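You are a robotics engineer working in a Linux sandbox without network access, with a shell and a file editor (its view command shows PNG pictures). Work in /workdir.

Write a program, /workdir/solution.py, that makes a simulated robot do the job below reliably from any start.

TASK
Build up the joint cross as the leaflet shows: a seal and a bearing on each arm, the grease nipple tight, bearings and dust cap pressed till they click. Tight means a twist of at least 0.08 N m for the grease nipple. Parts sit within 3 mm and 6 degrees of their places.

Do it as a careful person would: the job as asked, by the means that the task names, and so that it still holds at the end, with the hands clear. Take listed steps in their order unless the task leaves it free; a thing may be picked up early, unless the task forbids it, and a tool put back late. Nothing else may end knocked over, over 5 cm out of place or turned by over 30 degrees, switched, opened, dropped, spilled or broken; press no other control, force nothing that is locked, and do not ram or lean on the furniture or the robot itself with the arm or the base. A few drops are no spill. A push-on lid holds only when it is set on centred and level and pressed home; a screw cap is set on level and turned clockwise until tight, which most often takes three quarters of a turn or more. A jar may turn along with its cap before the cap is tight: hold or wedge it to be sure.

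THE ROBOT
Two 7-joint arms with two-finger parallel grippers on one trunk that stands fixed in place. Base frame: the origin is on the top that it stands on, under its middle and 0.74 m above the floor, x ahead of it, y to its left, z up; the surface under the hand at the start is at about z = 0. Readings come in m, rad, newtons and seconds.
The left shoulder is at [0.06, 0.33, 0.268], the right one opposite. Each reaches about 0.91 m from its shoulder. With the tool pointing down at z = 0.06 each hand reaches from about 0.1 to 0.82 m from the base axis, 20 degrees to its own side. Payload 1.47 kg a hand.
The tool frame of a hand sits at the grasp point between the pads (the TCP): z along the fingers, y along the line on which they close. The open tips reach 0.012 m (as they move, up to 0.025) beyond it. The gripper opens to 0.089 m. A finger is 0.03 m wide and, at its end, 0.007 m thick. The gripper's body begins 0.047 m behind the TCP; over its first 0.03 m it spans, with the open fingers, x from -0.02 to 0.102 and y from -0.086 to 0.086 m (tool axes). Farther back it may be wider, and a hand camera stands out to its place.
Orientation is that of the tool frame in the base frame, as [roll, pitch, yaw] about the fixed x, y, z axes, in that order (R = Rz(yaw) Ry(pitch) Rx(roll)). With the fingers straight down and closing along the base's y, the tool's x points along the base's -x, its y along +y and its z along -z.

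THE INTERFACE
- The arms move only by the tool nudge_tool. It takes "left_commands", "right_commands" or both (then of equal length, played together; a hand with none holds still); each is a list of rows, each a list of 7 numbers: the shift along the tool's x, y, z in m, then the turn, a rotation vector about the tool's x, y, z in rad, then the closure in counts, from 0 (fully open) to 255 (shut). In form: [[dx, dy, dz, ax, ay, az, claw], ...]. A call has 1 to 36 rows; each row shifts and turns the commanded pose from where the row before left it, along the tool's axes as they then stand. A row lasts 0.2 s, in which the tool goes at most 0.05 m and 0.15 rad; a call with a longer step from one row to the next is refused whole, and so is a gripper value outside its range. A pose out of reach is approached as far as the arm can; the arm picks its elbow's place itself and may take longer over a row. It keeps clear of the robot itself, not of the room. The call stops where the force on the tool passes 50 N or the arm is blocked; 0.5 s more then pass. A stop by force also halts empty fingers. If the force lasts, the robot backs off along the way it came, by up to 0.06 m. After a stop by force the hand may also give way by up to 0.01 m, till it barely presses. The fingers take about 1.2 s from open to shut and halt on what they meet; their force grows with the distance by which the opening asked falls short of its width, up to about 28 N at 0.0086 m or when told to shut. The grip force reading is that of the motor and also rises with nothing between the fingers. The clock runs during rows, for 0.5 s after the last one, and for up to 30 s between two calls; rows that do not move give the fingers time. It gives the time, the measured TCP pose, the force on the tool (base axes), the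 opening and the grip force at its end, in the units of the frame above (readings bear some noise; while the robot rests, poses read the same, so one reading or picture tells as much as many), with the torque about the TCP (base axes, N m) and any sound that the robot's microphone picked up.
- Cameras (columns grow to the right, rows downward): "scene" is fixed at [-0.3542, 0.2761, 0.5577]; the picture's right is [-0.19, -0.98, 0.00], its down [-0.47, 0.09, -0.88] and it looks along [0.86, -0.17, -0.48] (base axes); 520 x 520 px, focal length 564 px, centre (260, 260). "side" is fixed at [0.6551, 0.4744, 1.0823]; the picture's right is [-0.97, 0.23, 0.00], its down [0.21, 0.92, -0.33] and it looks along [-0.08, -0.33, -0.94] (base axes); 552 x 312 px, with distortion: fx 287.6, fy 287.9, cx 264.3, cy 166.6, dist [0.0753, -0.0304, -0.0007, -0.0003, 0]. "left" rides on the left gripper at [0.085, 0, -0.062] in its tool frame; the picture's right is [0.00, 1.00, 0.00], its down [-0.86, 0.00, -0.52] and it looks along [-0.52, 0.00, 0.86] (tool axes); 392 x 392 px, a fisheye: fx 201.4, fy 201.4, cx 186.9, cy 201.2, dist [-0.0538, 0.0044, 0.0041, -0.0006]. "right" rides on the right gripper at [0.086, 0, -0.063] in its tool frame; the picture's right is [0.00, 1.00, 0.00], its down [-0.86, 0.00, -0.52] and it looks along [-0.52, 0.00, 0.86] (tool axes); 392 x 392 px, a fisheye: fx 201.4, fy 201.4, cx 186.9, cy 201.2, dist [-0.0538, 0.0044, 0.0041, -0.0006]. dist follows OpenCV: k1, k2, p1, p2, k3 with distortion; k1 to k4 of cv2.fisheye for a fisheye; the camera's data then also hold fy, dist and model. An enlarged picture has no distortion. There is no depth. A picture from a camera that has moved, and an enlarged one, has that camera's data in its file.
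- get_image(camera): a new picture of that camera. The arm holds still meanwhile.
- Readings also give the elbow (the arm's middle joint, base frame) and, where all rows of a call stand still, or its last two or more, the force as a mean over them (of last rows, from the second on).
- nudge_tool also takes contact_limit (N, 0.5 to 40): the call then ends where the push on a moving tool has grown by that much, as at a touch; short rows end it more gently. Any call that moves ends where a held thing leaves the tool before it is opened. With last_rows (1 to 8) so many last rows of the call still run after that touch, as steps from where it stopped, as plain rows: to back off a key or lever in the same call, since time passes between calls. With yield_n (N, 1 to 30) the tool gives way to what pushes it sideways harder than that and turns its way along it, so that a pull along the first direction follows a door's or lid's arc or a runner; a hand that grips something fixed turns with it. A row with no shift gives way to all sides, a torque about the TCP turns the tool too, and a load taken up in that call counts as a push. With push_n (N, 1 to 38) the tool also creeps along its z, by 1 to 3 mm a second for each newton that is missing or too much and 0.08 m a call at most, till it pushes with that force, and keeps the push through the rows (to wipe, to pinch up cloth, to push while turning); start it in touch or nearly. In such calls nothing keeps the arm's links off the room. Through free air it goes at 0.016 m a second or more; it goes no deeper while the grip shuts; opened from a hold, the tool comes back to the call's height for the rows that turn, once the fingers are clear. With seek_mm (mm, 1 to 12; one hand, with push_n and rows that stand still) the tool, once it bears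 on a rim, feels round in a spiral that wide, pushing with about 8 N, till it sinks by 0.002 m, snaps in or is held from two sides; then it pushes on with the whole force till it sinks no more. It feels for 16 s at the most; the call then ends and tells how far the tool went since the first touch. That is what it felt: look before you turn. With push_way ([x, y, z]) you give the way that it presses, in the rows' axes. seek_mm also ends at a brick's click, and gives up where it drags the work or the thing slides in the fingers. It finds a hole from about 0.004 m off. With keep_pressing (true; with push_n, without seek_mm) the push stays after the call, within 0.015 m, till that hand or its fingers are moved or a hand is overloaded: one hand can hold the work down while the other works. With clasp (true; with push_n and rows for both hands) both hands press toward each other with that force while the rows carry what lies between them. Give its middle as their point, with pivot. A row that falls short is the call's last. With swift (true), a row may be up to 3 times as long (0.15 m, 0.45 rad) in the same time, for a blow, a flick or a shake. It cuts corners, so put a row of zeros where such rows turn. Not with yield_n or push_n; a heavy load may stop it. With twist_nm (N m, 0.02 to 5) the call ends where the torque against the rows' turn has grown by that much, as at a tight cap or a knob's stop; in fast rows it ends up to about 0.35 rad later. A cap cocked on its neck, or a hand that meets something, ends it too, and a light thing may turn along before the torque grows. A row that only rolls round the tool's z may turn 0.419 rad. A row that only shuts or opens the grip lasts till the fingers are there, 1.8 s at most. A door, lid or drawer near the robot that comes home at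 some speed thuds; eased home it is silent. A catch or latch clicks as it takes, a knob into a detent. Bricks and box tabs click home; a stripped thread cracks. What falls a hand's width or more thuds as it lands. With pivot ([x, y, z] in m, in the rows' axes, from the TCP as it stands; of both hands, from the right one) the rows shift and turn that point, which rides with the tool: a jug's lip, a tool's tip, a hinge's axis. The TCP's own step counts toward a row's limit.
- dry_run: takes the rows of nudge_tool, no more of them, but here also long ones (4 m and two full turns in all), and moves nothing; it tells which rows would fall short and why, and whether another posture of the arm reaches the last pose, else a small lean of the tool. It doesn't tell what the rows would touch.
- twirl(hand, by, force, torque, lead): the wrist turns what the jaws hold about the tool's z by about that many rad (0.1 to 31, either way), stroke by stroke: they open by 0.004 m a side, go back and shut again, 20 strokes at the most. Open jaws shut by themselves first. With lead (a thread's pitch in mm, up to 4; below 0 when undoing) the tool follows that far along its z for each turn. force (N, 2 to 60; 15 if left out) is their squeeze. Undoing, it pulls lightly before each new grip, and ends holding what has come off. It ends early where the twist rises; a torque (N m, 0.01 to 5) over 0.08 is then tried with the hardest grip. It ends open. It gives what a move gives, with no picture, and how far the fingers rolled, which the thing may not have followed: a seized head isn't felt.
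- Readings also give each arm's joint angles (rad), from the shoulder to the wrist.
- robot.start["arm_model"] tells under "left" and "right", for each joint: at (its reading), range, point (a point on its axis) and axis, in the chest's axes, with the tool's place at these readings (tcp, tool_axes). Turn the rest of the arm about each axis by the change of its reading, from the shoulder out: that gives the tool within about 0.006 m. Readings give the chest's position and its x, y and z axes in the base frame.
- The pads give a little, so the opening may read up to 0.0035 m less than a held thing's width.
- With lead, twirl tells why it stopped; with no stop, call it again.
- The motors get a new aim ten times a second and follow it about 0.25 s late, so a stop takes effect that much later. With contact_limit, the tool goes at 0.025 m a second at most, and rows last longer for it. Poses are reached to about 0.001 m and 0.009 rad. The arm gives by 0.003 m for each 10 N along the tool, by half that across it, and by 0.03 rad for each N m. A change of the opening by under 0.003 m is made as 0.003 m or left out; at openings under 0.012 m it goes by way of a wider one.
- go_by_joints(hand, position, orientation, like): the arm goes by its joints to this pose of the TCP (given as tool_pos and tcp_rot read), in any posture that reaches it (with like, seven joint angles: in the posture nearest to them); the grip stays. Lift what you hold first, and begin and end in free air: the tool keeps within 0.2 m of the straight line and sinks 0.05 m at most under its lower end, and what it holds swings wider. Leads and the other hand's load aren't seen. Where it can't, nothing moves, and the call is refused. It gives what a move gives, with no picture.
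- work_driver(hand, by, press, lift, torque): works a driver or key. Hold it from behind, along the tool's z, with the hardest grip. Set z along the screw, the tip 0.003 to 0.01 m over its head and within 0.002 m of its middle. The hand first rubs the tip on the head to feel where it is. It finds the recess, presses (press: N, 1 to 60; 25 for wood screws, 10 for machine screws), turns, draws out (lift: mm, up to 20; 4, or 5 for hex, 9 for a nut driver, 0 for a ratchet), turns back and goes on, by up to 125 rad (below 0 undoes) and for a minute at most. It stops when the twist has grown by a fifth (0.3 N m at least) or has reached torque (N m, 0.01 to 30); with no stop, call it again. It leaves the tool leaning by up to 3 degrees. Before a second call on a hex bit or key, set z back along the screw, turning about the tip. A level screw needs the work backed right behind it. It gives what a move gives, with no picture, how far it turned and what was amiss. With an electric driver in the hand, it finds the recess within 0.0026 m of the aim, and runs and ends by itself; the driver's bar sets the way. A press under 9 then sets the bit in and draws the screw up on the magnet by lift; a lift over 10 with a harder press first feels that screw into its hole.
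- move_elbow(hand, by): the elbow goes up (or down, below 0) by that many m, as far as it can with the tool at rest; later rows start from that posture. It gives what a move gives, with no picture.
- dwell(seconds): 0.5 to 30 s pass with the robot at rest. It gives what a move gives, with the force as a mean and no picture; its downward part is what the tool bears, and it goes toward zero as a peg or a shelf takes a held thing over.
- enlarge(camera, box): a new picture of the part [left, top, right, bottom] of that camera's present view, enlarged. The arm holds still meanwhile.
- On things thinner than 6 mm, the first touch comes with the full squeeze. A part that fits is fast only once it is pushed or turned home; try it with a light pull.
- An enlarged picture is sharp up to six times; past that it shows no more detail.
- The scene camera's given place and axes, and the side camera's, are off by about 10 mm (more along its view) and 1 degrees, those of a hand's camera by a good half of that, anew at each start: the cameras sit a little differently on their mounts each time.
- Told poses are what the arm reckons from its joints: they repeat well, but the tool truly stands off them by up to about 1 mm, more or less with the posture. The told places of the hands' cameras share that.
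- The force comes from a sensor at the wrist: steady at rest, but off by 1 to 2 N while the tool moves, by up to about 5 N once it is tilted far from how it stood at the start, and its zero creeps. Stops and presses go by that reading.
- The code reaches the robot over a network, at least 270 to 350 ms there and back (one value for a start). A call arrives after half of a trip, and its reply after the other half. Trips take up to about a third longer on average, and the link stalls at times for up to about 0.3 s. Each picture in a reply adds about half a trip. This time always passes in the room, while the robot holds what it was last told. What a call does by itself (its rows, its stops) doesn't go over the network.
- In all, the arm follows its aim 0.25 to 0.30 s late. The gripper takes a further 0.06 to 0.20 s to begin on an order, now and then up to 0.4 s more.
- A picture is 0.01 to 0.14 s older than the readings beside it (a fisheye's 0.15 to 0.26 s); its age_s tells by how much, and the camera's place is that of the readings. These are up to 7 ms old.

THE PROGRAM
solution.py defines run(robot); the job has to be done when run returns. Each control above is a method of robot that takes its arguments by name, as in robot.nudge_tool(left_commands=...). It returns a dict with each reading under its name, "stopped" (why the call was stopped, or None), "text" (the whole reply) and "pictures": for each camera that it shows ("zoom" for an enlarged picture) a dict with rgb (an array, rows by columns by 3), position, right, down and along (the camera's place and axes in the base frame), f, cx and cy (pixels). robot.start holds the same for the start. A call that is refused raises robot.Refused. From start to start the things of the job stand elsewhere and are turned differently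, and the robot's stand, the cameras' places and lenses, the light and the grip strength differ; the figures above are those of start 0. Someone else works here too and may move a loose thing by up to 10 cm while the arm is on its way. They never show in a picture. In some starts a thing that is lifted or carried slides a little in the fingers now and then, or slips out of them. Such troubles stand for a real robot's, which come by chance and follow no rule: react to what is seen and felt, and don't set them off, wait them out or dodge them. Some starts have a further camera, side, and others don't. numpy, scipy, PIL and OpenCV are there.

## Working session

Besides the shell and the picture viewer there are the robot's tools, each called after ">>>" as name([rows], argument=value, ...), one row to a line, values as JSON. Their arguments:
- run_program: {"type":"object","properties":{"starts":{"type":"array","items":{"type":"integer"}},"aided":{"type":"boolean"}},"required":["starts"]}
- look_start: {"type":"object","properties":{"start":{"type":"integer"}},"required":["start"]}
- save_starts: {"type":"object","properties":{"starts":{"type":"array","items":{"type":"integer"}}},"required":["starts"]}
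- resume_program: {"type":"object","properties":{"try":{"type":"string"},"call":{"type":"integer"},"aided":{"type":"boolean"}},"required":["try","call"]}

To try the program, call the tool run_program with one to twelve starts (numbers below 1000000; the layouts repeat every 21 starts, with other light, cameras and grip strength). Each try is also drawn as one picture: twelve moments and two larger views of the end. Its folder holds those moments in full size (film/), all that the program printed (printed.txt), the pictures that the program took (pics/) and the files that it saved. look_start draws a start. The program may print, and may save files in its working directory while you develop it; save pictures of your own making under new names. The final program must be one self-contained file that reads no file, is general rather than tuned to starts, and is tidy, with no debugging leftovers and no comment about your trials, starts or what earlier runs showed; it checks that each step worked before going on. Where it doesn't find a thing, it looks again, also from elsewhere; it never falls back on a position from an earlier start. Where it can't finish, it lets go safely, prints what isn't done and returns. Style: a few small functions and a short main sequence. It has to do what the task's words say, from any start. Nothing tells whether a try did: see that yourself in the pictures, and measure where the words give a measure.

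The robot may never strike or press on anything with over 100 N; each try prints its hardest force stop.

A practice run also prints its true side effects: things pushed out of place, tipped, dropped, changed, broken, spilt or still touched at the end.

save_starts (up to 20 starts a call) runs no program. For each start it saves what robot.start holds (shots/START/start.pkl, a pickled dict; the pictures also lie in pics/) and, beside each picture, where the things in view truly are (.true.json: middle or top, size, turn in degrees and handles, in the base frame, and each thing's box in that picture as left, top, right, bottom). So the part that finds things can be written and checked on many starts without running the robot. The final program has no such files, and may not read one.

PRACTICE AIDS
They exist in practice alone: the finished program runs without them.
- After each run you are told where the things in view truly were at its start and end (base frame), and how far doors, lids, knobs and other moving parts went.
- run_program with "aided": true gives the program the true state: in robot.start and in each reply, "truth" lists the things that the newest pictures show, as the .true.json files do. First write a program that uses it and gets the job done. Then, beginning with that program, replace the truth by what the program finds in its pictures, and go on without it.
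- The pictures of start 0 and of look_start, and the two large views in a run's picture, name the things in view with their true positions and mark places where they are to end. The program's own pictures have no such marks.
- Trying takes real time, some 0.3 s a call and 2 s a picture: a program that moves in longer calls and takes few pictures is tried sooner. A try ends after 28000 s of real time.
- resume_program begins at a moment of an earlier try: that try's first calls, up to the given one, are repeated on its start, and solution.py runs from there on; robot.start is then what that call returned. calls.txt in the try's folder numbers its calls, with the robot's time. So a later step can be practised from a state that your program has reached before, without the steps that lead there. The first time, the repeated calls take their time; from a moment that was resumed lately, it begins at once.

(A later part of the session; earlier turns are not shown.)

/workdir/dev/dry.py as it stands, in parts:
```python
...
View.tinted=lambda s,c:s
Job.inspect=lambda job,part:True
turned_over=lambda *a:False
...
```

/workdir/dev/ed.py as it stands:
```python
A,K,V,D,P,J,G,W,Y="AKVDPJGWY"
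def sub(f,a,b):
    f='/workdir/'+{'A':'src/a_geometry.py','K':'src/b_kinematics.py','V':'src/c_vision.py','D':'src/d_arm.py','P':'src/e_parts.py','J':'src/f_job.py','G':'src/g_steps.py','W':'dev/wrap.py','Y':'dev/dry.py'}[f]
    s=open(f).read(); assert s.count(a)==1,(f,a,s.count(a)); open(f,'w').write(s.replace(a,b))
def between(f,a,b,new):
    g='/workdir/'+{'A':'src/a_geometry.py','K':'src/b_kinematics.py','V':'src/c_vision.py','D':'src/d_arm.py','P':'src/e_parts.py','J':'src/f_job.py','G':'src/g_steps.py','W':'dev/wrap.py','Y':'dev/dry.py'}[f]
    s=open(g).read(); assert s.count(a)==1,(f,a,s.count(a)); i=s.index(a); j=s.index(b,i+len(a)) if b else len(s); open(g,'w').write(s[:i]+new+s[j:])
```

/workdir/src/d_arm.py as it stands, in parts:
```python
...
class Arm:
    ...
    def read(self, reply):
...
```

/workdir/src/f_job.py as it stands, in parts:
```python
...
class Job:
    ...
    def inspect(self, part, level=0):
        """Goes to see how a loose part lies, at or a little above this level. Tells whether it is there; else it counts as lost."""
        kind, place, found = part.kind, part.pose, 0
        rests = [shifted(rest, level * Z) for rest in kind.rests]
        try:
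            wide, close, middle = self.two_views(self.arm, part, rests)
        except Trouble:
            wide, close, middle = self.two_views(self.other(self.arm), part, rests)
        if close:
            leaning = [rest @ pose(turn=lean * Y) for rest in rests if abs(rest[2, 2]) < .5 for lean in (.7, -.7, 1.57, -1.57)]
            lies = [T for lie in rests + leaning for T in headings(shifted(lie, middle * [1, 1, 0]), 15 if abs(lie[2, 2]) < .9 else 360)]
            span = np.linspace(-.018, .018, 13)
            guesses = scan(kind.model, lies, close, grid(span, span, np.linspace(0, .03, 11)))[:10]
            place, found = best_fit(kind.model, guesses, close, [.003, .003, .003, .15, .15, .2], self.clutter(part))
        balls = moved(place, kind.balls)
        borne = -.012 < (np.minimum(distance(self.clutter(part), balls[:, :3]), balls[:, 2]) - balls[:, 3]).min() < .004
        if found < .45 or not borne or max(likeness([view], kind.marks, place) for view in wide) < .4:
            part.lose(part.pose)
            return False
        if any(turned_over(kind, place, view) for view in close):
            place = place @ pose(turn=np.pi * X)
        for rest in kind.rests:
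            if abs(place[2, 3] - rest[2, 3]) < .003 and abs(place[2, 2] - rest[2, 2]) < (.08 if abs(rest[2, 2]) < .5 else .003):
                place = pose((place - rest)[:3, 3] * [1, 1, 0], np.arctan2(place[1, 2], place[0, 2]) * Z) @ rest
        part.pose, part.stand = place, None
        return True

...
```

```bash
cd /workdir && cat src/g_steps.py
```

```text
# ---------------------------------------------------------------- choosing how to handle a part

def pick_path(T, aside):
    return [T @ pose(-.08 * Z), T @ pose(-.04 * Z), T, shifted(T, aside + .008 * Z), shifted(T, aside + .07 * Z)]


def way_out(job, part):
    """How a part has to be drawn aside, if at all, before it can be lifted."""
    def merit(aside):
        path = chain(0 * Z, aside + .008 * Z, aside + .07 * Z, gap=.012)[1:]
        return min((distance(solids, balls[:, :3] + path[:, None]) - balls[:, 3]).min(), .003) - .1 * norm(aside)

    balls, solids = moved(part.pose, part.kind.balls), job.clutter(part)
    return max([0 * Z, *loop(.055, 0, 24)], key=merit)


def place_path(T, run_up):
    return [shifted(T, .06 * Z - run_up), shifted(T, -run_up), T, T @ pose(-.06 * Z)]


def tilt(T):
    return np.arccos(np.clip(-T[2, 2], -1, 1))


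# A place to bring a part to: the index if it is a seat, the pose, the last stretch of the way, the drawback.
Goal = namedtuple('Goal', 'seat pose run_up cost')


def free_seats(job, kind):
    """The seats that a part of this kind can go to."""
    taken, joint = [part.seat for part in job.of_kind(kind)], kind.joint
    seats = [(k, job.cross.pose @ seat @ pose(-joint.short * Z)) for k, seat in enumerate(joint.seats) if k not in taken]
    return [Goal(k, T, (joint.depth + .013) * T[:3, 2], 0) for k, T in seats]


def free_rests(job, part, arm):
    """Handy ways to set a part down, at roomy places on the bench."""
    places, shoulder = job.places(.04, .1), carry(MIRROR[arm.side], SHOULDER[None] * [1, 1, 0])
    room = (distance(job.solids(arm, part, parked=True), places + .02 * Z, .14)
            - .3 * np.abs(norm(places - shoulder, axis=1) - .48) - .1 * norm(places - job.cross.pose[:3, 3], axis=1))
    return [Goal(None, T, -.03 * Z, 1.5 * k ** 2) for place in places[np.argsort(-room)[:12:6]] for k, rest in enumerate(part.kind.rests)
            for T in headings(shifted(rest, place), 45 if abs(rest[2, 2]) < .5 else 360)]


def deliveries(goals, held, step):
    """Tool paths that bring a part, held in this way, to one of the goals: paths, goals and costs."""
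    found = [(place_path(T @ inv(held), goal.run_up), goal) for goal in goals for T in spins(goal.pose, step) if tilt(T @ inv(held)) < 1.6]
    return [path for path, _ in found], [goal for _, goal in found], np.array([goal.cost + .7 * tilt(path[2]) for path, goal in found])


def delivery_cost(arm, hold, tool, goals, solids, most):
    """The cost of the easiest delivery from a hold, looked for among the cheap goals first."""
    paths, _, costs = deliveries(goals, inv(tool), max(hold.step, 30))
    least = np.inf
    for batch in np.array_split(np.argsort(costs), len(costs) // 40 + 1):
        if len(batch) and costs[batch[0]] + .3 < min(least, most):
            index, _, cost = ways(arm.side, [paths[k] for k in batch], hand_balls(hold.release), solids)
            least = min([least, *(cost + costs[batch][index])])
    return least


def plan(job, part, to_fit):
    """The best way to take a part: arm, hold, tool pose on the part, and whether it can then be fitted. Or None."""
    best, least, detour, aside = None, np.inf, 9 if part.handy else 2.5, way_out(job, part)
    choices = [(1.5 * (arm is not job.arm) + detour * (not direct) + 3 * part.balked.count(arm) + part.failures * job.random.uniform(0, 1),
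                arm, hold, direct) for arm in job.arms for hold in part.kind.holds for direct in {False, to_fit and hold.fitting}]
    for extra, arm, hold, direct in sorted(choices, key=lambda choice: choice[0]):
        if extra > least:
            break
        solids, picks = job.solids(arm, part, parked=True), []
        for tool in hold.tools:
            tools = [T @ tool for T in spins(np.eye(4), hold.step) if tilt(part.pose @ T @ tool) < 1.25]
            if tools:
                index, _, cost = ways(arm.side, [pick_path(part.pose @ T, aside) for T in tools], hand_balls(hold.opening), solids)
                cost = cost + [.7 * tilt(part.pose @ tools[k]) for k in index] + part.failures * job.random.uniform(0, .5, len(cost))
                picks += [(extra + cost.min(), tools[index[cost.argmin()]])] if len(cost) else []
        goals = free_seats(job, part.kind) if direct else free_rests(job, part, arm)
        for cost, tool in sorted(picks, key=lambda pick: pick[0]):
            cost += delivery_cost(arm, hold, tool, goals, solids, least - cost)
            if cost < least:
                best, least = (arm, hold, tool, direct), cost
    return best


# ---------------------------------------------------------------- handling a part

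def take(arm, part, hold, path):
    """Grips a part that has just been measured, and lifts it."""
    above, _, there, drawn_out, lifted = path
    arm.settle(above)
    if not arm.slide(there, step=.005, rest=2, contact_limit=10):
        raise Trouble(f'the fingers met something on their way to the {part.kind.name}')
    arm.grip(0)
    arm.part, arm.hold, arm.held = part, hold, inv(there) @ part.pose
    if not arm.holding():
        arm.part = None
        arm.grip(hold.opening)
        raise Trouble(f'the fingers missed the {part.kind.name}')
    part.pose = part.stand = None
    if arm.slide(drawn_out, step=.005):
        arm.slide(lifted, step=.008)


def pick_up(job, part, to_fit):
    """Goes to a part, measures it and takes it up. Tells whether it can be fitted from that hold."""
    for _ in range(5):
        if part.pose is None:
            job.seek(part)
        choice, expected = plan(job, part, to_fit), part.pose
        if choice is None:
            if job.inspect(part, TOP_Z * (expected[2, 3] > TOP_Z)) and norm((expected - part.pose)[:3, 3]) < .002:
                raise Trouble(f'no hand can get at the {part.kind.name}')
            continue
        arm, hold, tool, direct = choice
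        job.engage(arm)
        arm.grip(hold.opening)
        try:
            job.go(arm, [pick_path(expected @ tool, way_out(job, part))], but=[part])
        except Trouble:
            part.balked.append(arm)
            raise
        arm.rest()
        job.sight(arm, part)
        if part.pose is not None and gap_between(expected, part.pose) < .04:
            path = pick_path(part.pose @ tool, way_out(job, part))
            if len(ways(arm.side, [path], hand_balls(hold.opening), job.solids(arm, part))[0]):
                take(arm, part, hold, path)
                return direct
    raise Trouble(f'the {part.kind.name} could not be taken up')


def fetch(job, part):
    """Takes up a part so that it can be fitted. One that lies awkwardly is first moved to a handier place."""
    for _ in range(4):
        if pick_up(job, part, True):
            return
        set_down(job, job.arm)
    raise Trouble(f'the {part.kind.name} cannot be held for fitting')


def bring(job, arm, goals, step):
    """Carries the held part to the run-up of the easiest goal, and gives that goal."""
    paths, goals, costs = deliveries(goals, arm.held, step)
    if not paths or not arm.holding():
        raise Trouble(f'the {arm.part.kind.name} cannot be carried on')
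    best = job.go(arm, paths, arm.hold.release, costs=costs)
    if not arm.slide(paths[best][1], step=.005, rest=3, contact_limit=12):
        raise Trouble(f'the {arm.part.kind.name} did not get to its place')
    return goals[best]


def measure_held(job, arm, goal):
    """Measures how the part lies in the fingers, and gives the picture, which shows the way to the goal too."""
    kind, place = arm.part.kind, arm.pose @ arm.held
    view = arm.close_up(.7 * place[:3, 3] + .3 * goal[:3, 3], bulk(kind) + .025)
    slide, twist = min(bulk(kind) / 10, .003), .06 if arm.hold is SEAL.holds[1] else .015
    slack = [slide, .0005, slide, twist, .08, twist]
    place, found = best_fit(kind.model, spins(place, 30)[:2 if kind is NIPPLE else 1], [view], slack, job.clutter(), arm.pose)
    if found < .45 or not arm.holding():
        raise Trouble(f'the {kind.name} is not in the fingers as it should be')
    arm.held = inv(arm.pose) @ place
    if turned_over(kind, place, view):
        arm.held = arm.held @ pose(turn=np.pi * X)
        raise Trouble('the bearing is held the wrong way round')
    return view


def lined_up(arm, goal):
    """The tool pose that puts the held part on the goal, turned no more than that takes."""
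    return frame(goal[:3, 3], goal[:3, 2], (arm.pose @ arm.held)[:3, 0]) @ inv(arm.held)


def let_go(arm):
    arm.part.pose, arm.part = arm.pose @ arm.held, None
    arm.grip(arm.hold.release)
    arm.slide(arm.aim @ pose(-.06 * Z), step=.008, rest=3)


def set_down(job, arm, blind=False):
    """Sets the held part down on the bench, gently. If it can't be measured first, it has to be looked for again."""
    part, hold = arm.part, arm.part.kind.holds[0]
    goals = free_rests(job, part, arm)
    picks = [(k, T @ tool) for k, goal in enumerate(goals) for T in spins(goal.pose, 90) for tool in hold.tools if tilt(T @ tool) < .8]
    index = ways(arm.side, [pick_path(T, 0 * Z) for _, T in picks], hand_balls(hold.opening), job.solids(arm))[0]
    handy = {picks[i][0] for i in index}
    _, goal, run_up, _ = bring(job, arm, [goal._replace(cost=goal.cost + 3 * (k not in handy)) for k, goal in enumerate(goals)], arm.hold.step)
    if not blind:
        measure_held(job, arm, goal)
    there = lined_up(arm, goal)
    arm.settle(shifted(there, -run_up / (1 if blind else 6)))
    arm.feel(shifted(there, -.001 * Z), -Z, 2)
    let_go(arm)
    part.pose, part.handy = goal, True
    if blind:
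        part.lose(goal)


def put_on(job, arm):
    """Puts the held part on a free seat of the cross, presses it on and lets go."""
    part, joint = arm.part, arm.part.kind.joint
    seat, goal, run_up, _ = bring(job, arm, free_seats(job, part.kind), 15)
    way, clicks = unit(run_up), arm.clicks
    for miss in (0, .0008, .0014, .002):
        view, (model, blockers) = measure_held(job, arm, goal), job.cross_model()
        cross, _, found = fit(model, job.cross.pose, [view], [.0006, .0006, .0003, 0, 0, 0],
                              blockers + placed(arm.pose @ arm.held, part.kind.solids), spans=(.0015, .001, .0007, .0005))
        # A seal that comes a little high stretches over its arm; one that comes low is stopped by the fingers.
        aside = miss * unit(np.cross(way, job.random.normal(size=3))) + (part.kind is SEAL) * (.0007 + miss) * Z
        there = shifted(lined_up(arm, goal), aside + (found > .4) * (cross - job.cross.pose)[:3, 3])
        arm.settle(shifted(there, -(joint.depth + .003) * way))
        if arm.feel(shifted(there, -.3 * joint.depth * way), way, min(joint.force, 10)) < .2 * joint.depth or not arm.holding():
            break
        arm.slide(shifted(there, -run_up), step=.005, rest=3)
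    else:
        raise Trouble(f'the {part.kind.name} does not go on')
    if arm.clicks == clicks and arm.holding():
        arm.feel(shifted(there, .0025 * way), way, joint.force)
    arm.ease_off(way)
    part.seat, part.fast = seat, arm.clicks > clicks
    let_go(arm)


def reach_seat(job, part):
    """Brings empty fingers near a part and sees that it is on the cross. Gives the arm and its path from there."""
    joint = part.kind.joint
    seat = job.cross.pose @ joint.seats[part.seat]
    run_up = (joint.short + .012) * seat[:3, 2]
    paths = [place_path(T @ tool, run_up) for tool in joint.tools for T in spins(seat, 15) if tilt(T @ tool) < 1.3]
    for arm in (job.arm, job.other(job.arm)):
        if len(ways(arm.side, paths, hand_balls(joint.opening), job.solids(arm, part, parked=True))[0]):
            job.engage(arm)
            arm.grip(joint.opening)
            path = paths[job.go(arm, paths, but=[part], costs=np.array([tilt(path[2]) for path in paths]))]
            arm.rest()
            short_of_seat(job, part)
            return arm, path
    raise Trouble(f'no hand can get at the {part.kind.name} on the cross')


def push_home(job, part):
    """Pushes a part on to its stop with empty fingers."""
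    arm, (_, before, there, _) = reach_seat(job, part)
    way, clicks = unit((there - before)[:3, 3]), arm.clicks
    if not arm.slide(before, step=.005, contact_limit=10):
        raise Trouble(f'the fingers met something in front of the {part.kind.name}')
    arm.settle(before)
    arm.feel(shifted(there, .004 * way), way, part.kind.joint.force)
    part.fast |= arm.clicks > clicks or part.kind is SEAL
    arm.slide(shifted(there, -.008 * way), step=.004)
    arm.slide(arm.aim @ pose(-.06 * Z), step=.01, rest=3)


def screw_tight(job, part):
    """Turns the nipple in till the wrist feels the twist asked for."""
    arm, (_, before, there, _) = reach_seat(job, part)
    arm.settle(before)
    if not arm.slide(there, step=.002, rest=2, contact_limit=8):
        raise Trouble('the fingers met something round the grease nipple')
    for _ in range(4):
        arm.read(job.robot.twirl(hand=arm.side, by=16, force=20, torque=.12, lead=1))
        part.fast = 'twist' in (arm.stopped or '')
        if arm.stopped:
            break
    arm.aim = arm.pose
    arm.grip(part.kind.joint.opening)
    arm.slide(arm.aim @ pose(-.06 * Z), step=.01, rest=3)


def short_of_seat(job, part):
    """Measures how far a part on the cross still is from home. It counts as lost if it doesn't show there."""
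    kind, seat = part.kind, job.cross.pose @ part.kind.joint.seats[part.seat]
    view = job.arm.close_up(seat[:3, 3], bulk(kind) + .02)
    guesses = [T @ pose(-short * Z) for short in np.arange(0, kind.joint.short + .007, .003)
               for T in spins(seat, 20)[:3 if kind is NIPPLE else 1]]
    place, found = best_fit(kind.model, guesses, [view], [.0005, .0005, .003, .01, .01, .1 * (kind is NIPPLE)], job.clutter(part), seat, ())
    if found < .35:
        part.lose(seat)
        raise Trouble(f'the {kind.name} is no longer on the cross')
    part.pose = place
    return (seat - place)[:3, 3] @ seat[:3, 2]


def mount(job, part):
    """Fits one part, or goes on with it, and checks that it is home. One that stays jammed is to come off again."""
    again = part.seat is not None
    if not again:
        fetch(job, part)
        put_on(job, job.arm)
    if again or not part.fast:
        (screw_tight if part.kind is NIPPLE else push_home)(job, part)
    short = short_of_seat(job, part)
    part.done = part.fast and short < .002
    if not part.done:
        if again and short > .5 * part.kind.joint.depth and part.kind is not NIPPLE:
            part.seat, part.fast = None, False
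            job.inspect(part)
        raise Trouble(f'the {part.kind.name} is not home')


def recover(job):
    """Gets the working hand empty and into free air after a step that failed."""
    arm = job.arm
    for blind in (False, False, True, True, True):
        arm.rest()
        arm.aim = arm.pose
        if arm.part and not arm.holding():
            arm.part.lose(arm.pose)
            arm.part = None
        for back in (arm.pose @ pose(-.05 * Z), shifted(arm.pose, .05 * Z)):
            if len(ways(arm.side, [[back]], hand_balls(arm.width), job.solids(arm))[0]):
                arm.slide(back, step=.005, contact_limit=15)
                break
        try:
            return arm.part and set_down(job, arm, blind)
        except Trouble as trouble:
            print(trouble)
    # No way was found to a free place: the part is lowered on to whatever lies below it.
    arm.slide(shifted(arm.pose, -arm.pose[2, 3] * Z), contact_limit=4)
    part = arm.part
    let_go(arm)
    part.lose(part.pose)


# ---------------------------------------------------------------- the job

def take_stock(job):
    """Finds the parts: the rings in their cradles, the cap on its holder and the nipple."""
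    middle = job.cross.pose[:3, 3]
    job.engage(min(job.arms, key=lambda arm: abs(norm(carry(MIRROR[arm.side], SHOULDER[None]) - middle) - .5)))
    for cradle in job.of_kind(CRADLE):
        if cradle.pose is None:
            job.seek(cradle)
        job.things += [Thing(kind, cradle.pose @ slot, cradle) for kind in (SEAL, BEARING) for slot in SLOTS[kind.name]]
    holder = Thing(HOLDER)
    job.seek(holder)
    job.things += [holder, Thing(CAP, holder.pose @ PEG, holder), Thing(NIPPLE)]


def clear_away(job, nipple):
    """Lays the nipple aside if the bearings would bar the way to it."""
    if nipple.pose is None:
        job.seek(nipple)
    if norm((nipple.pose - job.cross.pose)[:2, 3]) < .145:
        pick_up(job, nipple, False)
        set_down(job, job.arm)


def attempt(job, step, part):
    """Tries a step. If it fails, the hand is cleared and the failure is counted against the part."""
    try:
        step(job, part)
        return True
    except Trouble as trouble:
        print(trouble)
        part.failures += 1
        recover(job)
        return False


def mount_all(job, kind):
    """Fits all parts of a kind, the nearest first. A part that gives trouble again and again waits for the others."""
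    def order(part):
        return part.failures // 3, not part.failures, 0 if part.pose is None else norm((part.pose - job.cross.pose)[:2, 3])

    while left := [part for part in job.of_kind(kind) if not part.done]:
        part = min(left, key=order)
        if part.failures > 6:
            raise Trouble(f'the {kind.name} could not be fitted')
        attempt(job, mount, part)


def run(robot):
    job = Job(robot)
    try:
        job.survey()
        take_stock(job)
        any(attempt(job, clear_away, *job.of_kind(NIPPLE)) for _ in range(3))
        for kind in (SEAL, BEARING, NIPPLE, CAP):
            mount_all(job, kind)
    except (Trouble, robot.Refused) as trouble:
        print('Stopped:', trouble)
    if job.arm:
        job.travel(job.arm, job.arm.parking)
    for kind in (SEAL, BEARING, NIPPLE, CAP):
        missing = len(kind.joint.seats) - sum(part.done for part in job.of_kind(kind))
        if missing:
            print(f'Not done: {missing} x {kind.name}')
```

```bash
cd /workdir && cat src/e_parts.py src/d_arm.py
```

```text
# ---------------------------------------------------------------- the things of the job

def rod(radius, low, high, **how):
    return Turned([(0, low), (radius, low), (radius, high), (0, high)], **how)


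def block(length, width, low, high, **how):
    return rod(.5 ** .5, low, high, facets=4, scale=(length, width, 1), **how)


def loop(radius, z, n=16):
    return np.array([radius * heading(2 * np.pi * k / n) + z * Z for k in range(n)])


def border(x, y, z, gap):
    return chain((x, y, z), (-x, y, z), (-x, -y, z), (x, -y, z), (x, y, z), gap=gap)[1:]


def holds(down, closing, width, *ways_in):
    """Tool poses on a part, with the camera either way round.

    A way in gives the lean from `down`, and how far down and aside the pads' lower corner then is.
    """
    square, poses = frame(0, down, np.cross(closing, down)), []
    for lean, depth, aside in ways_in:
        T = square @ pose([aside, 0, depth], lean * Y) @ pose([-.015 if lean < 0 else .015, 0, -tip_reach(width)])
        poses += spins(T, 180)
    return poses


def bulk(kind):
    return (norm(kind.balls[:, :3], axis=1) + kind.balls[:, 3]).max()


def either_way(*ways_in):
    return [(sign * lean, depth, sign * aside) for lean, depth, aside in ways_in for sign in ((1, -1) if lean else (1,))]


# A hold: tool poses on the part, the degrees between like ones round its axis, the openings on the way
# in, on the part and to let go, and whether the part can be fitted from it or only moved.
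Hold = namedtuple('Hold', 'tools step opening width release fitting')
# How a part goes on: its seats on the cross, how far short of one it is let go, how far it has gone on
# by then, and the tool poses, opening and force with which empty fingers drive it home.
Joint = namedtuple('Joint', 'seats short depth tools opening force')
# A kind of thing: colour marks, ways to rest on the bench (the handiest first), edges, and its bulk as solids and as balls.
Kind = namedtuple('Kind', 'name marks rests model solids balls holds joint', defaults=((), None))

AXIS_Z, TOP_Z = .078, .1123
TRUNNIONS = [frame(AXIS_Z * Z, -heading(np.pi / 4 + k * np.pi / 2), Z) for k in range(4)]
BOARD = pose([0, -.098, 0], 1.04 * X) @ pose(.15 * Y)
SLOTS = {name: [frame([x, y, z], -Y, Z) for x in (-.05, .05)] for name, y, z in (('seal', -.04, .037), ('bearing', .035, .0378))}
BEARING_PROFILE = [(0, -.0134), (.029, -.0134), (.03, -.0124), (.03, -.0025), (.03, -.0007), (.03, .0124), (.029, .0134),
                   (.0262, .0134), (0, .0134)]
PEG = frame([.024, 0, .0335], -Z, X)

BENCH_MARKS = np.vstack([marks(BENCH, weight, border(.7 + out, .42 + out, 0, .1))
                         for out, weight in ((-.1, .3), (-.04, .3), (-.012, .4), (.015, -.4), (.045, -.3), (.1, -.3))])
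WALLS = [solid(pose([0, .94, .5]), 1.5, .5, 1.5), solid(pose([-1.21, 0, .5]), .5, 1.5, 1.5), solid(pose(1.32 * Z), 2, 2, .5)]

LEAFLET = Kind(
    'leaflet', np.vstack([marks(colour, weight, carry(BOARD, points)) for colour, weight, points in (
        (PALE, .5, border(.198, .138, 0, .04)), (PALE, -.3, border(.228, .168, 0, .04)), (BENCH, -.5, border(.15, .09, 0, .05)),
        (DARK, .3, np.vstack([loop(.015, 0, 6) + [.127, -.087, 0], loop(.008, 0, 3) + [-.022, -.065, 0]])),
        (GREEN, .3, np.vstack([grid([-.05, -.025, 0], -.116, 0), grid([-.17, -.15, -.13], .022, 0)])))]),
    [np.eye(4), pose(.08 * Z, -1.69 * X) @ pose(-.1325 * Z)], [],
    [solid(BOARD, .215, .155, .008), solid(np.eye(4), .215, .1, .006)],
    moved(BOARD, np.c_[grid(np.linspace(-.19, .19, 9), np.linspace(-.13, .13, 7), 0), np.full(63, .032)]))
CROSS = Kind(
    'cross', np.vstack([marks(GREEN, 1, border(.066, .066, .0095, .015)), marks(GREEN, -.7, border(.088, .088, .005, .02)),
                        marks(DARK, .3, loop(.018, .1, 8)), marks(PALE, .15, [carry(T, -.062 * Z[None]) for T in TRUNNIONS])]),
    [np.eye(4)],
    [Turned([(0, -.0754), (.0186, -.0754), (.0207, -.0733), (.0207, -.046), (.0263, -.046), (.0263, -.005), (0, -.005)], at=T)
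     for T in TRUNNIONS]
    + [block(.15, .15, 0, .0095), rod(.0052, .105, TOP_Z, facets=20), rod(.025, .01, .05, edges=False),
       Turned([(.041 * np.sin(a), AXIS_Z - .0335 * np.cos(a)) for a in np.linspace(0, np.pi, 12)], edges=False)],
    [solid(np.eye(4), .075, .075, .0105), solid(pose(.02 * Z), .032, .03), solid(pose(AXIS_Z * Z), .0343), solid(pose(AXIS_Z * Z), .034, .022)]
    + [solid(T, radius, half) for T in TRUNNIONS[:2] for radius, half in ((.0207, .0754), (.0263, .046))],
    np.array([[0, 0, AXIS_Z, .04]] + [[*carry(T, -out * Z[None])[0], .022] for T in TRUNNIONS for out in (.045, .063)]))
CRADLE = Kind(
    'cradle', np.vstack([marks(RED, .5, [carry(T, loop(.0255, 0, 12)) for T in SLOTS['seal']]),
                         marks(RED, -.3, [carry(T, loop(.0255, 0, 6)) for T in SLOTS['bearing']]),
                         marks(PALE, .8, border(.089, .059, .008, .02)), marks(PALE, -.6, border(.105, .075, .002, .02))]),
    [np.eye(4)], [block(.19, .13, 0, .008)],
    [solid(np.eye(4), .095, .065, .008)] + [solid(pose([*T[:2, 3], 0]), .026, .018, .015) for T in SLOTS['seal'] + SLOTS['bearing']],
    np.zeros((0, 4)))
HOLDER = Kind(
    'holder', np.vstack([marks(BLUE, 1, border(.038, .014, .026, .012)), marks(BLUE, -.3, border(.06, .035, .013, .02)),
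                         marks(BENCH, .15, border(.06, .035, .013, .02)), marks(YELLOW, .3, carry(PEG, loop(.003, -.004, 4)))]),
    [np.eye(4)], [block(.09, .04, 0, .026)], [solid(np.eye(4), .045, .02, .026)], np.zeros((0, 4)))
SEAL = Kind(
    'seal', np.vstack([marks(RED, 1.1, loop(.0255, 0)), marks(RED, -.4, loop(.036, 0)), marks(RED, -.3, loop(.012, 0, 6))]),
    [frame(.029 * Z, X, Z), frame(.005 * Z, Z, X)], [Turned([(.0224, -.005), (.0288, -.005), (.0288, .005), (.0224, .005)])],
    [solid(np.eye(4), .0288, .005)], np.c_[loop(.024, 0), np.full(16, .007)],
    [Hold(holds(-X, Z, .01, (0, -.0221, -.015)), 15, .03, .01, .0177, True),
     Hold([pose(.0256 * Y) @ T for T in holds(-Z, Y, .0064, *either_way(
         (1.05, .003, .002), (.78, .003, 0), (.4, .003, -.004), (.2, .002, -.008)))], 15, .02, .0064, .016, False)],
    Joint([T @ pose(-.051 * Z) for T in TRUNNIONS], .0155, .0139, holds(-X, Y, .0447, (0, .0054, -.035)), .0447, 8))
BEARING = Kind(
    'bearing', np.vstack([marks(NOT_BENCH, 1.3, np.vstack([loop(.025, .009), loop(.025, -.009), loop(.012, 0, 8)])),
                          marks(NOT_BENCH, -1.1, np.vstack([loop(.042, .024), loop(.042, -.024)]))]
                         + [marks(colour, -.8, loop(.02, 0, 8)) for colour in (BLUE, GREEN, RED)]),
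    [frame(.0133 * Z, -Z, X), frame(.0298 * Z, X, Z), frame(.0133 * Z, Z, X)], [Turned(BEARING_PROFILE)],
    [solid(np.eye(4), .03, .0135)], np.c_[np.vstack([loop(.018, 0, 10), [0, 0, 0]]), np.full(11, .016)],
    [Hold(holds(-X, Y, .06, *either_way((0, .007, -.015), (.4, .012, -.008), (.8, .012, 0), (1.15, .014, .003)))
          + [T for down in (Z, -Z) for T in holds(down, Y, .06, (.78, .009, -.002), (.4, .009, -.009))], 15, .076, .06, .072, True),
     Hold(holds(-X, Z, .027, (0, -.005, -.015), (0, -.015, -.015)), 10, .047, .0267, .045, False)],
    Joint([T @ pose(-.07 * Z) for T in TRUNNIONS], 0, .0187, holds(-X, Y, 0, (0, .006, -.0433)), 0, 32))
NIPPLE = Kind(
    'grease nipple', np.vstack([marks(YELLOW, .7, grid(0, 0, np.linspace(-.008, .01, 5))), marks(BENCH, -.5, grid(0, 0, np.linspace(-.011, .011, 6))),
                                marks(YELLOW, -.5, grid(0, [-.016, .016], [-.012, 0, .012])), marks(BENCH, .4, grid(0, [-.015, .015], [-.012, 0, .012]))]),
    [frame(.0085 * Z, X, Z)],
    [rod(.0098, -.0051, .0051, facets=6), Turned([(0, .002), (.00475, .002), (.00475, .0123), (.0037, .0133), (0, .0133)], 24),
     Turned([(0, -.0156), (.0018, -.0156), (.0033, -.0138), (.0031, -.012), (.0021, -.0102), (.0024, -.0085), (.004, -.006), (0, -.004)],
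            24, smooth=True)],
    [solid(np.eye(4), .0098, .0051), solid(pose(-.001 * Z), .0048, .0145)], np.array([[0, 0, z, .011] for z in (-.006, .004)]),
    [Hold(holds(-X, Y, .0197, (.1, .0068, -.0258))[1:], 60, .03, .0197, .03, True),
     Hold(holds(-X, Y, .0197, *either_way(*[(lean, .0066, .018 * lean - .015) for lean in (0, .2, .4, .6, .8)])), 60, .03, .0197, .03, False),
     Hold([pose(turn=rock * Y) @ T for rock in (0, .09, -.09) for T in holds(-X, Z, .0293, (0, .005, -.005), (0, .005, -.025), *either_way(
         (.1, .0055, -.005), (.1, .0055, -.015), (.1, .0075, -.025), *[(lean, .006, .018 * lean - .014) for lean in (0, .25, .4, .55, .7)]))],
         60, .04, .0293, .04, False)],
    Joint([frame(.1175 * Z, -Z, X)], .004, .0042, holds(Z, Y, .018, (0, -.001, -.015))[:1], .03, 5))
CAP = Kind(
    'dust cap', np.vstack([marks(YELLOW, 1, loop(.003, 0, 6)), marks(YELLOW, -.7, loop(.016, 0, 8))]),
    [frame(.0075 * Z, -Z, X), frame(.007 * Z, X, Z), frame(.0075 * Z, Z, X)],
    [Turned([(0, -.0075), (.0055, -.0075), (.007, -.0055), (.007, .0075), (.0044, .0075), (.0036, .0067), (0, .0067)], 24)],
    [solid(np.eye(4), .007, .0075)], np.array([[0, 0, 0, .011]]),
    [Hold(holds(Z, Y, .0136, (0, .0045, -.015), *[(lean, .0055, aside) for lean, aside in (
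        (.4, -.007), (.6, -.003), (.72, -.001), (.82, 0), (.92, 0), (1.03, .001), (1.15, .002))])
        + holds(-X, Y, .0136, (.1, .0052, -.026), (.78, .0052, -.006), (.78, .0052, 0), (-.78, .0052, 0))
        + holds(-Z, Y, .0136, (.4, .0058, -.0225), (.4, .0055, -.007)), 15, .03, .0136, .026, True),
     Hold(holds(-X, Z, .015, (0, .005, -.005), (0, .005, -.025), *either_way((.4, .0055, -.007), (.8, .0055, 0))), 15, .028, .015, .026, False)],
    Joint([frame(.1312 * Z, -Z, X)], 0, .0094, holds(Z, Y, 0, (0, -.0075, -.015))[:1], 0, 22))


# ---------------------------------------------------------------- moving an arm

class Arm:
    """One arm with its latest readings.

    `aim` is the pose that it was last told to keep, `bias` what its told places are off by, and `idle` the
    force that it last felt in free air. It may have a `part` in a `hold`, at the pose `held` in the tool frame.
    """

    def __init__(self, robot, side):
        self.robot, self.side = robot, side
        self.claw, self.mount, self.lens = 0, MOUNT, robot.start['pictures'][side]
        self.bias, self.calibrated, self.clicks = np.zeros(3), False, 0
        self.parking = self.idle = self.part = self.held = self.hold = None
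        self.read(robot.start)
        self.aim = self.pose

    def read(self, reply):
        def reading(name):
            return np.array(reply[f'{self.side}_{name}'], float)

        self.pose = pose(reading('tool_pos') + self.bias, Rotation.from_euler('xyz', reading('tcp_rot')).as_rotvec())
        self.q, self.width = reading('joint angles'), float(reading('grip_width'))
        self.force, self.torque = reading('wrist_force'), reading('wrist_torque')
        self.stopped, self.text = reply.get('stopped'), reply.get('text', '')
        self.clicks += 'snap' in (reply.get('heard') or '')

    def hand(self):
        return np.vstack([hand_balls(self.width)] + ([moved(self.held, self.part.kind.balls)] if self.part else []))

    def balls(self, q=None):
        middles, radii = arm_balls(self.side, self.q if q is None else q, self.hand())
        return np.c_[middles[0], radii]

    def close_up(self, place, radius):
        """An enlarged picture of the ball of this radius round a place."""
        wide = View(self.lens, self)
        pixel, far = wide.project(place)
        if not np.isfinite(far):
            raise Trouble('the place to be looked at is out of view')
        half = max(self.lens['f'] * radius / far, wide.size[0] / 12)
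        box = np.clip(np.r_[pixel - half, pixel + half], 0, wide.size[0]).round().astype(int).tolist()
        return View(self.robot.enlarge(camera=self.side, box=box)['pictures']['zoom'], self)

    def rows(self, steps, **options):
        rows = [[*map(float, step), self.claw] for step in steps]
        self.read(self.robot.nudge_tool(**{self.side + '_commands': rows}, **options))
        if self.stopped or 'push_n' in options or 'yield_n' in options or 'out of reach' in self.text:
            self.aim = self.pose

    def slide(self, goal, step=.02, rest=0, **options):
        """Goes straight to the goal. Tells whether it got there with no stop."""
        start, shift, turn = self.aim, goal[:3, 3] - self.aim[:3, 3], turn_of(inv(self.aim) @ goal)
        n = min(int(max(norm(shift) / step, norm(turn) / .12)) + 1, 36 - rest)
        steps = [np.r_[shift / n @ (start @ pose(turn=turn * i / n))[:3, :3], turn / n] for i in range(n)]
        self.aim = goal
        self.rows(steps + [np.zeros(6)] * rest, **options)
        return not self.stopped and norm(self.pose[:3, 3] - goal[:3, 3]) < .008

    def settle(self, goal):
        """Comes to rest at a pose in free air, and makes up for what the aim is off by."""
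        for _ in range(3):
            self.slide(goal, rest=2)
            miss = inv(self.pose) @ goal
            if norm(miss[:3, 3]) < .0005 and norm(turn_of(miss)) < .012:
                break
            self.aim = self.pose
        self.idle = self.force

    def feel(self, goal, way, force):
        """Goes on from rest by small steps, giving way sideways, till a click or a force. Gives how far short it ended."""
        clicks = self.clicks
        for _ in range(30):
            felt, short = self.force - self.idle, (goal - self.pose)[:3, 3] @ way
            push = -felt @ way
            if short < .0005 or push > force or self.clicks > clicks or self.stopped:
                break
            ahead, aside = min(short + .0003, .0003 * (force + 2 - push), .004), felt + push * way
            self.slide(shifted(self.aim, ahead * way + .0003 * aside * ramp(norm(aside) - 1.2, 1)), step=.002)
        return short

    def ease_off(self, way):
        self.slide(shifted(self.pose, -.0005 * way), step=.004)

    def holding(self):
        return self.part is not None and self.width > .002 and abs(self.width - self.hold.width) < .0042

    def rest(self):
        self.read(self.robot.dwell(seconds=.6))

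    def grip(self, width):
        self.claw = int(np.clip(round(255 * (1 - width / OPEN)), 0, 255))
        self.rows([np.zeros(6)])

    def swing(self, q):
        """Goes by the joints to a posture, in stages short enough to keep to the way checked."""
        stages = np.linspace(self.q, q, 9)
        way = tool_poses(self.side, stages)
        bulge = norm(way[:, :3, 3] - np.linspace(way[0, :3, 3], way[-1, :3, 3], 9), axis=1).max()
        if bulge > .045 or np.abs(q - self.q)[:6].max() > 1.5:
            self.swing(stages[4])
            return self.swing(q)
        self.read(self.robot.go_by_joints(
            hand=self.side, position=way[-1, :3, 3].tolist(), like=q.tolist(),
            orientation=Rotation.from_matrix(way[-1, :3, :3]).as_euler('xyz').tolist()))
        self.aim = self.pose if self.stopped else shifted(way[-1], self.bias)
        if self.stopped:
            raise Trouble(f'the {self.side} arm was stopped on its way')
```

```bash
cd /workdir && export OMP_NUM_THREADS=1 && python3 - <<'E'
exec(open('dev/ed.py').read())
sub(J,"np.linspace(0, .03, 11)","np.linspace(-.003, .03, 12)")
sub(Y,"Job.inspect=lambda job,part:True","Job.inspect=lambda job,part,*a:True")
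E
cat dev/mk.sh; cat dev/msg.sh; sh dev/mk.sh dev; (timeout 550 python3 dev/dry.py 17 5 > /tmp/d1.txt 2>&1 &) ; timeout 550 python3 dev/dry.py 10 3 2>&1 | cut -c1-300; sleep 20; cut -c1-300 /tmp/d1.txt
```

```text
# mk.sh [dev]: builds solution.py, with logging if 'dev'
cat /workdir/src/[a-x]_*.py > /workdir/solution.py
[ -n "$1" ] && cat /workdir/dev/wrap.py >> /workdir/solution.py
true
# messages of tries
for d in /workdir/runs/$1*; do echo "== $(basename $d): $(grep -v '^   \|^\[' $d/log.txt | uniq -c | sed 's/^ *//; s/^1 //; s/the //g' | tr '\n' ';' | cut -c1-${2:-420})"; done
10 t15 calls 431 low 0.016 Rg1/0>0 Rs0/0>0 Rs0/0>0 Rs0/0>15 Ls0/0>14 Lb0/0>0 Lb0/0>15 Lb0/0>14 Lb0/37>37 Rg0/5>84 twirl36 Rd0/46>46
the right arm finds no way
the right arm cannot make way
the right arm cannot make way
3 t97 calls 453 low 0.034 Rg2/5>5 Rs0/14>0 Rs0/30>0 Ls0/0>0 Ls0/14>14 Lb0/0>0 Lb0/0>0 Lb0/0>15 Lb0/47>52 Lg0/5>84 twirl36 Ld0/0>0
17 t17 calls 404 low 0.035 Ls0/0>0 Ls0/0>0 Ls0/15>0 Ls0/30>0 Lb0/0>0 Lb0/0>0 Lb0/15>0 Lb1/40>0 Lb0/0>15 Lg0/5>84 twirl36 Ld0/22>22
5 t16 calls 410 low 0.043 Ls0/0>0 Ls0/0>0 Ls0/15>0 Ls0/45>0 Lb0/0>0 Lb0/0>0 Lb0/15>0 Lb1/30>0 Lb0/0>0 Lg0/5>84 twirl36 Ld0/0>0
```

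```bash
cd /workdir && cat dev/wrap.py; cat dev/show.sh dev/dl.sh
```

```text
# ---- development logging
import pickle, time, sys
np.set_printoptions(precision=4, suppress=True, linewidth=200)
_out = open('log.txt', 'w')
_print = print
def print(*a, **k): _print(*a, **k, file=_out, flush=True)
_LOG, _T, _TRUTH = [], [0], [[]]
def _pack(v): return dict(data=v.data, tool=v.tool if v.arm else None, mount=v.arm.mount if v.arm else None, fingers=v.fingers, depth=v.depth.astype('f2') if v.depth.min() < 9 else None)
def _name(model): return next((k.name for k in (SEAL, BEARING, NIPPLE, CAP, CRADLE, HOLDER) if k.model is model), 'cross')
def _err(name, T):
    c = [t for t in _TRUTH[0] if name in t['name'] and 'cradle' not in t['name'] and 'holder' not in t['name']]
    if not c: return ''
    t = min(c, key=lambda t: norm(t['centre'] - T[:3, 3])); return 'truth-fit %s' % (1000 * (t['centre'] - T[:3, 3])).round(1)
_fit, _best, _depth = fit, best_fit, [0]
def _note(model, T, views, slack, blockers, axes, R, found, k):
    print('   #%d %s %s found %.2f at %s moved %s turn %s %s' % (len(_LOG), sys._getframe(2).f_code.co_name.replace('<genexpr>', 'track'), _name(model), found, R[:3, 3], (1000 * (R - T)[:3, 3] @ axes[:3, :3]).round(1), (turn_of(R @ inv(T)) @ axes[:3, :3]).round(3), _err(_name(model), R)))
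    if _name(model) == 'cross' and views[0].light.min() >= 100: return
    _LOG.append(dict(name=_name(model), T=T, views=[_pack(v) for v in views], slack=slack, blockers=blockers, axes=axes, R=R, found=found, k=k))
def fit(model, T, views, slack, blockers=(), axes=np.eye(4), **k):
    r = _fit(model, T, views, slack, blockers, axes, **k)
    if not _depth[0]:
        _note(model, T, views, slack, blockers, axes, r[0], r[2], k)
        if 'mount_slack' in k: print('   mount', (views[0].arm.mount @ r[1])[:3, 3], turn_of(views[0].arm.mount @ r[1]))
    return r
def best_fit(model, guesses, views, slack, blockers, axes=np.eye(4), *a):
    _depth[0] = 1; r = _best(model, guesses, views, slack, blockers, axes, *a); _depth[0] = 0
    _note(model, guesses[0], views, slack, blockers, axes, r[0], r[1], {}); return r
_spot = Job.spot
def _sp(job, kind, views, places, *a, **k):
    r = _spot(job, kind, views, places, *a, **k); print('   spot', kind.kind.name, '%.2f' % r[1], r[0][:3, 3].round(3), 'x', r[0][:3, 0].round(2), 'z', r[0][:3, 2].round(2)); return r
Job.spot = _sp
class _Spy:
    def __init__(s, r): s.r, s.start, s.Refused, s.n = r, r.start, r.Refused, 0
    def __getattr__(s, name):
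        def call(**k):
            s.n += 1
            try: r = getattr(s.r, name)(**k)
            except s.r.Refused as e: print('   REFUSED', s.n, name, str(e)[:150], np.round(k.get('like', 0), 2)); raise
            _T[0] = r.get('t', _T[0]); _TRUTH[0] = r.get('truth', _TRUTH[0])
            extra = {a: b for a, b in r.items() if a not in ('stopped', 'text', 't', 'truth', 'pictures') and not a.startswith(('left_', 'right_', 'chest', 'stopped in', 'stops so', 'left joints', 'right joints', 'head'))}
            side = k.get('hand') or ('left' if 'left_commands' in k else 'right')
            if 'camera' not in k and (r.get('stopped') or extra or 'contact_limit' in k and k['contact_limit'] != 12 and 'V' in _OPT):
                print('   call', s.n, name, (r.get('stopped') or '').replace('stopped in ','').replace('the force on the tool ','')[:45], str(extra or '')[:150], 'p', np.array(r[side + '_tool_pos']), 'F', r[side + '_wrist_force'], 'w', r[side + '_grip_width'])
            if name == 'go_by_joints':
                d = np.abs(np.array(r[side + '_joint angles']) - k['like']).max()
                if d > .25: print('   posture off', s.n, np.round(k['like'], 2), r[side + '_joint angles'])
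            _N[0] = s.n
            return r
        return call
_N, _OPT = [0], 'V'
def _trace(name, fmt):
    f = globals()[name]
    def g(*a):
        print('[%d t%.0f] %s %s' % (_N[0], _T[0], name, fmt(*a))); return f(*a)
    globals()[name] = g
_trace('take', lambda arm, part, hold, path: '%s %s hold %d tilt %d aside %.2f' % (arm.side, part.kind.name, [h is hold for h in part.kind.holds].index(True), np.degrees(tilt(path[2])), norm((path[3] - path[2])[:2, 3])))
_trace('put_on', lambda job, arm: 'w %.4f' % arm.width); _trace('set_down', lambda job, arm, *a: 'w %.4f' % arm.width)
_trace('push_home', lambda job, part: ''); _trace('screw_tight', lambda job, part: ''); _trace('mount', lambda job, part: '==== ' + part.kind.name); _trace('clear_away', lambda job, part: '===='); _trace('recover', lambda job: '!!!!')
_run = run
def run(robot):
    t = time.process_time()
    try: _run(_Spy(robot))
    except Exception:
        import traceback; print(traceback.format_exc())
    finally:
        pickle.dump(_LOG, open('log.pkl', 'wb')); print('END calls', _N[0], 't', _T[0], 'cpu', round(time.process_time() - t))
# show.sh try [from-pattern]: condensed log
f=$(ls -d /workdir/runs/$1*)/log.txt
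grep -v '^   call [0-9]* nudge_tool   p' $f | sed -e 's/stopped in //; s/(right hand)/R/; s/(left hand)/L/; s/  */ /g; s/0\./\./g' | cut -c1-${2:-170}
# dl.sh try: short log of drop tests
grep  "^   #.*\(inspect\|sight\) \|^\[.*take\|^[a-zA-Z]\|^  File" /workdir/runs/$1*/log.txt | sed -e 's/  */ /g; s/0\./\./g; s/moved.*truth-fit/e/; s/found //; s/^\[[0-9]* t[0-9]*\] //; s/grease //; s/dust //; s/ seal//; s/ bearing//;s/ aside .00//; s/\(\.[0-9][0-9][0-9]\)[0-9]/\1/g; s/at \[ */[/' | awk '/DROP/{f=1} f' | grep -v "sight.*e \[ *-\?1\?\.[0-9]* *-\?1\?\.[0-9]* *-\?1\?\.[0-9]* *\]" | tr '\n' '|' | sed 's/|DROP/\nDROP/g' | cut -c1-${2:-600}
echo
```

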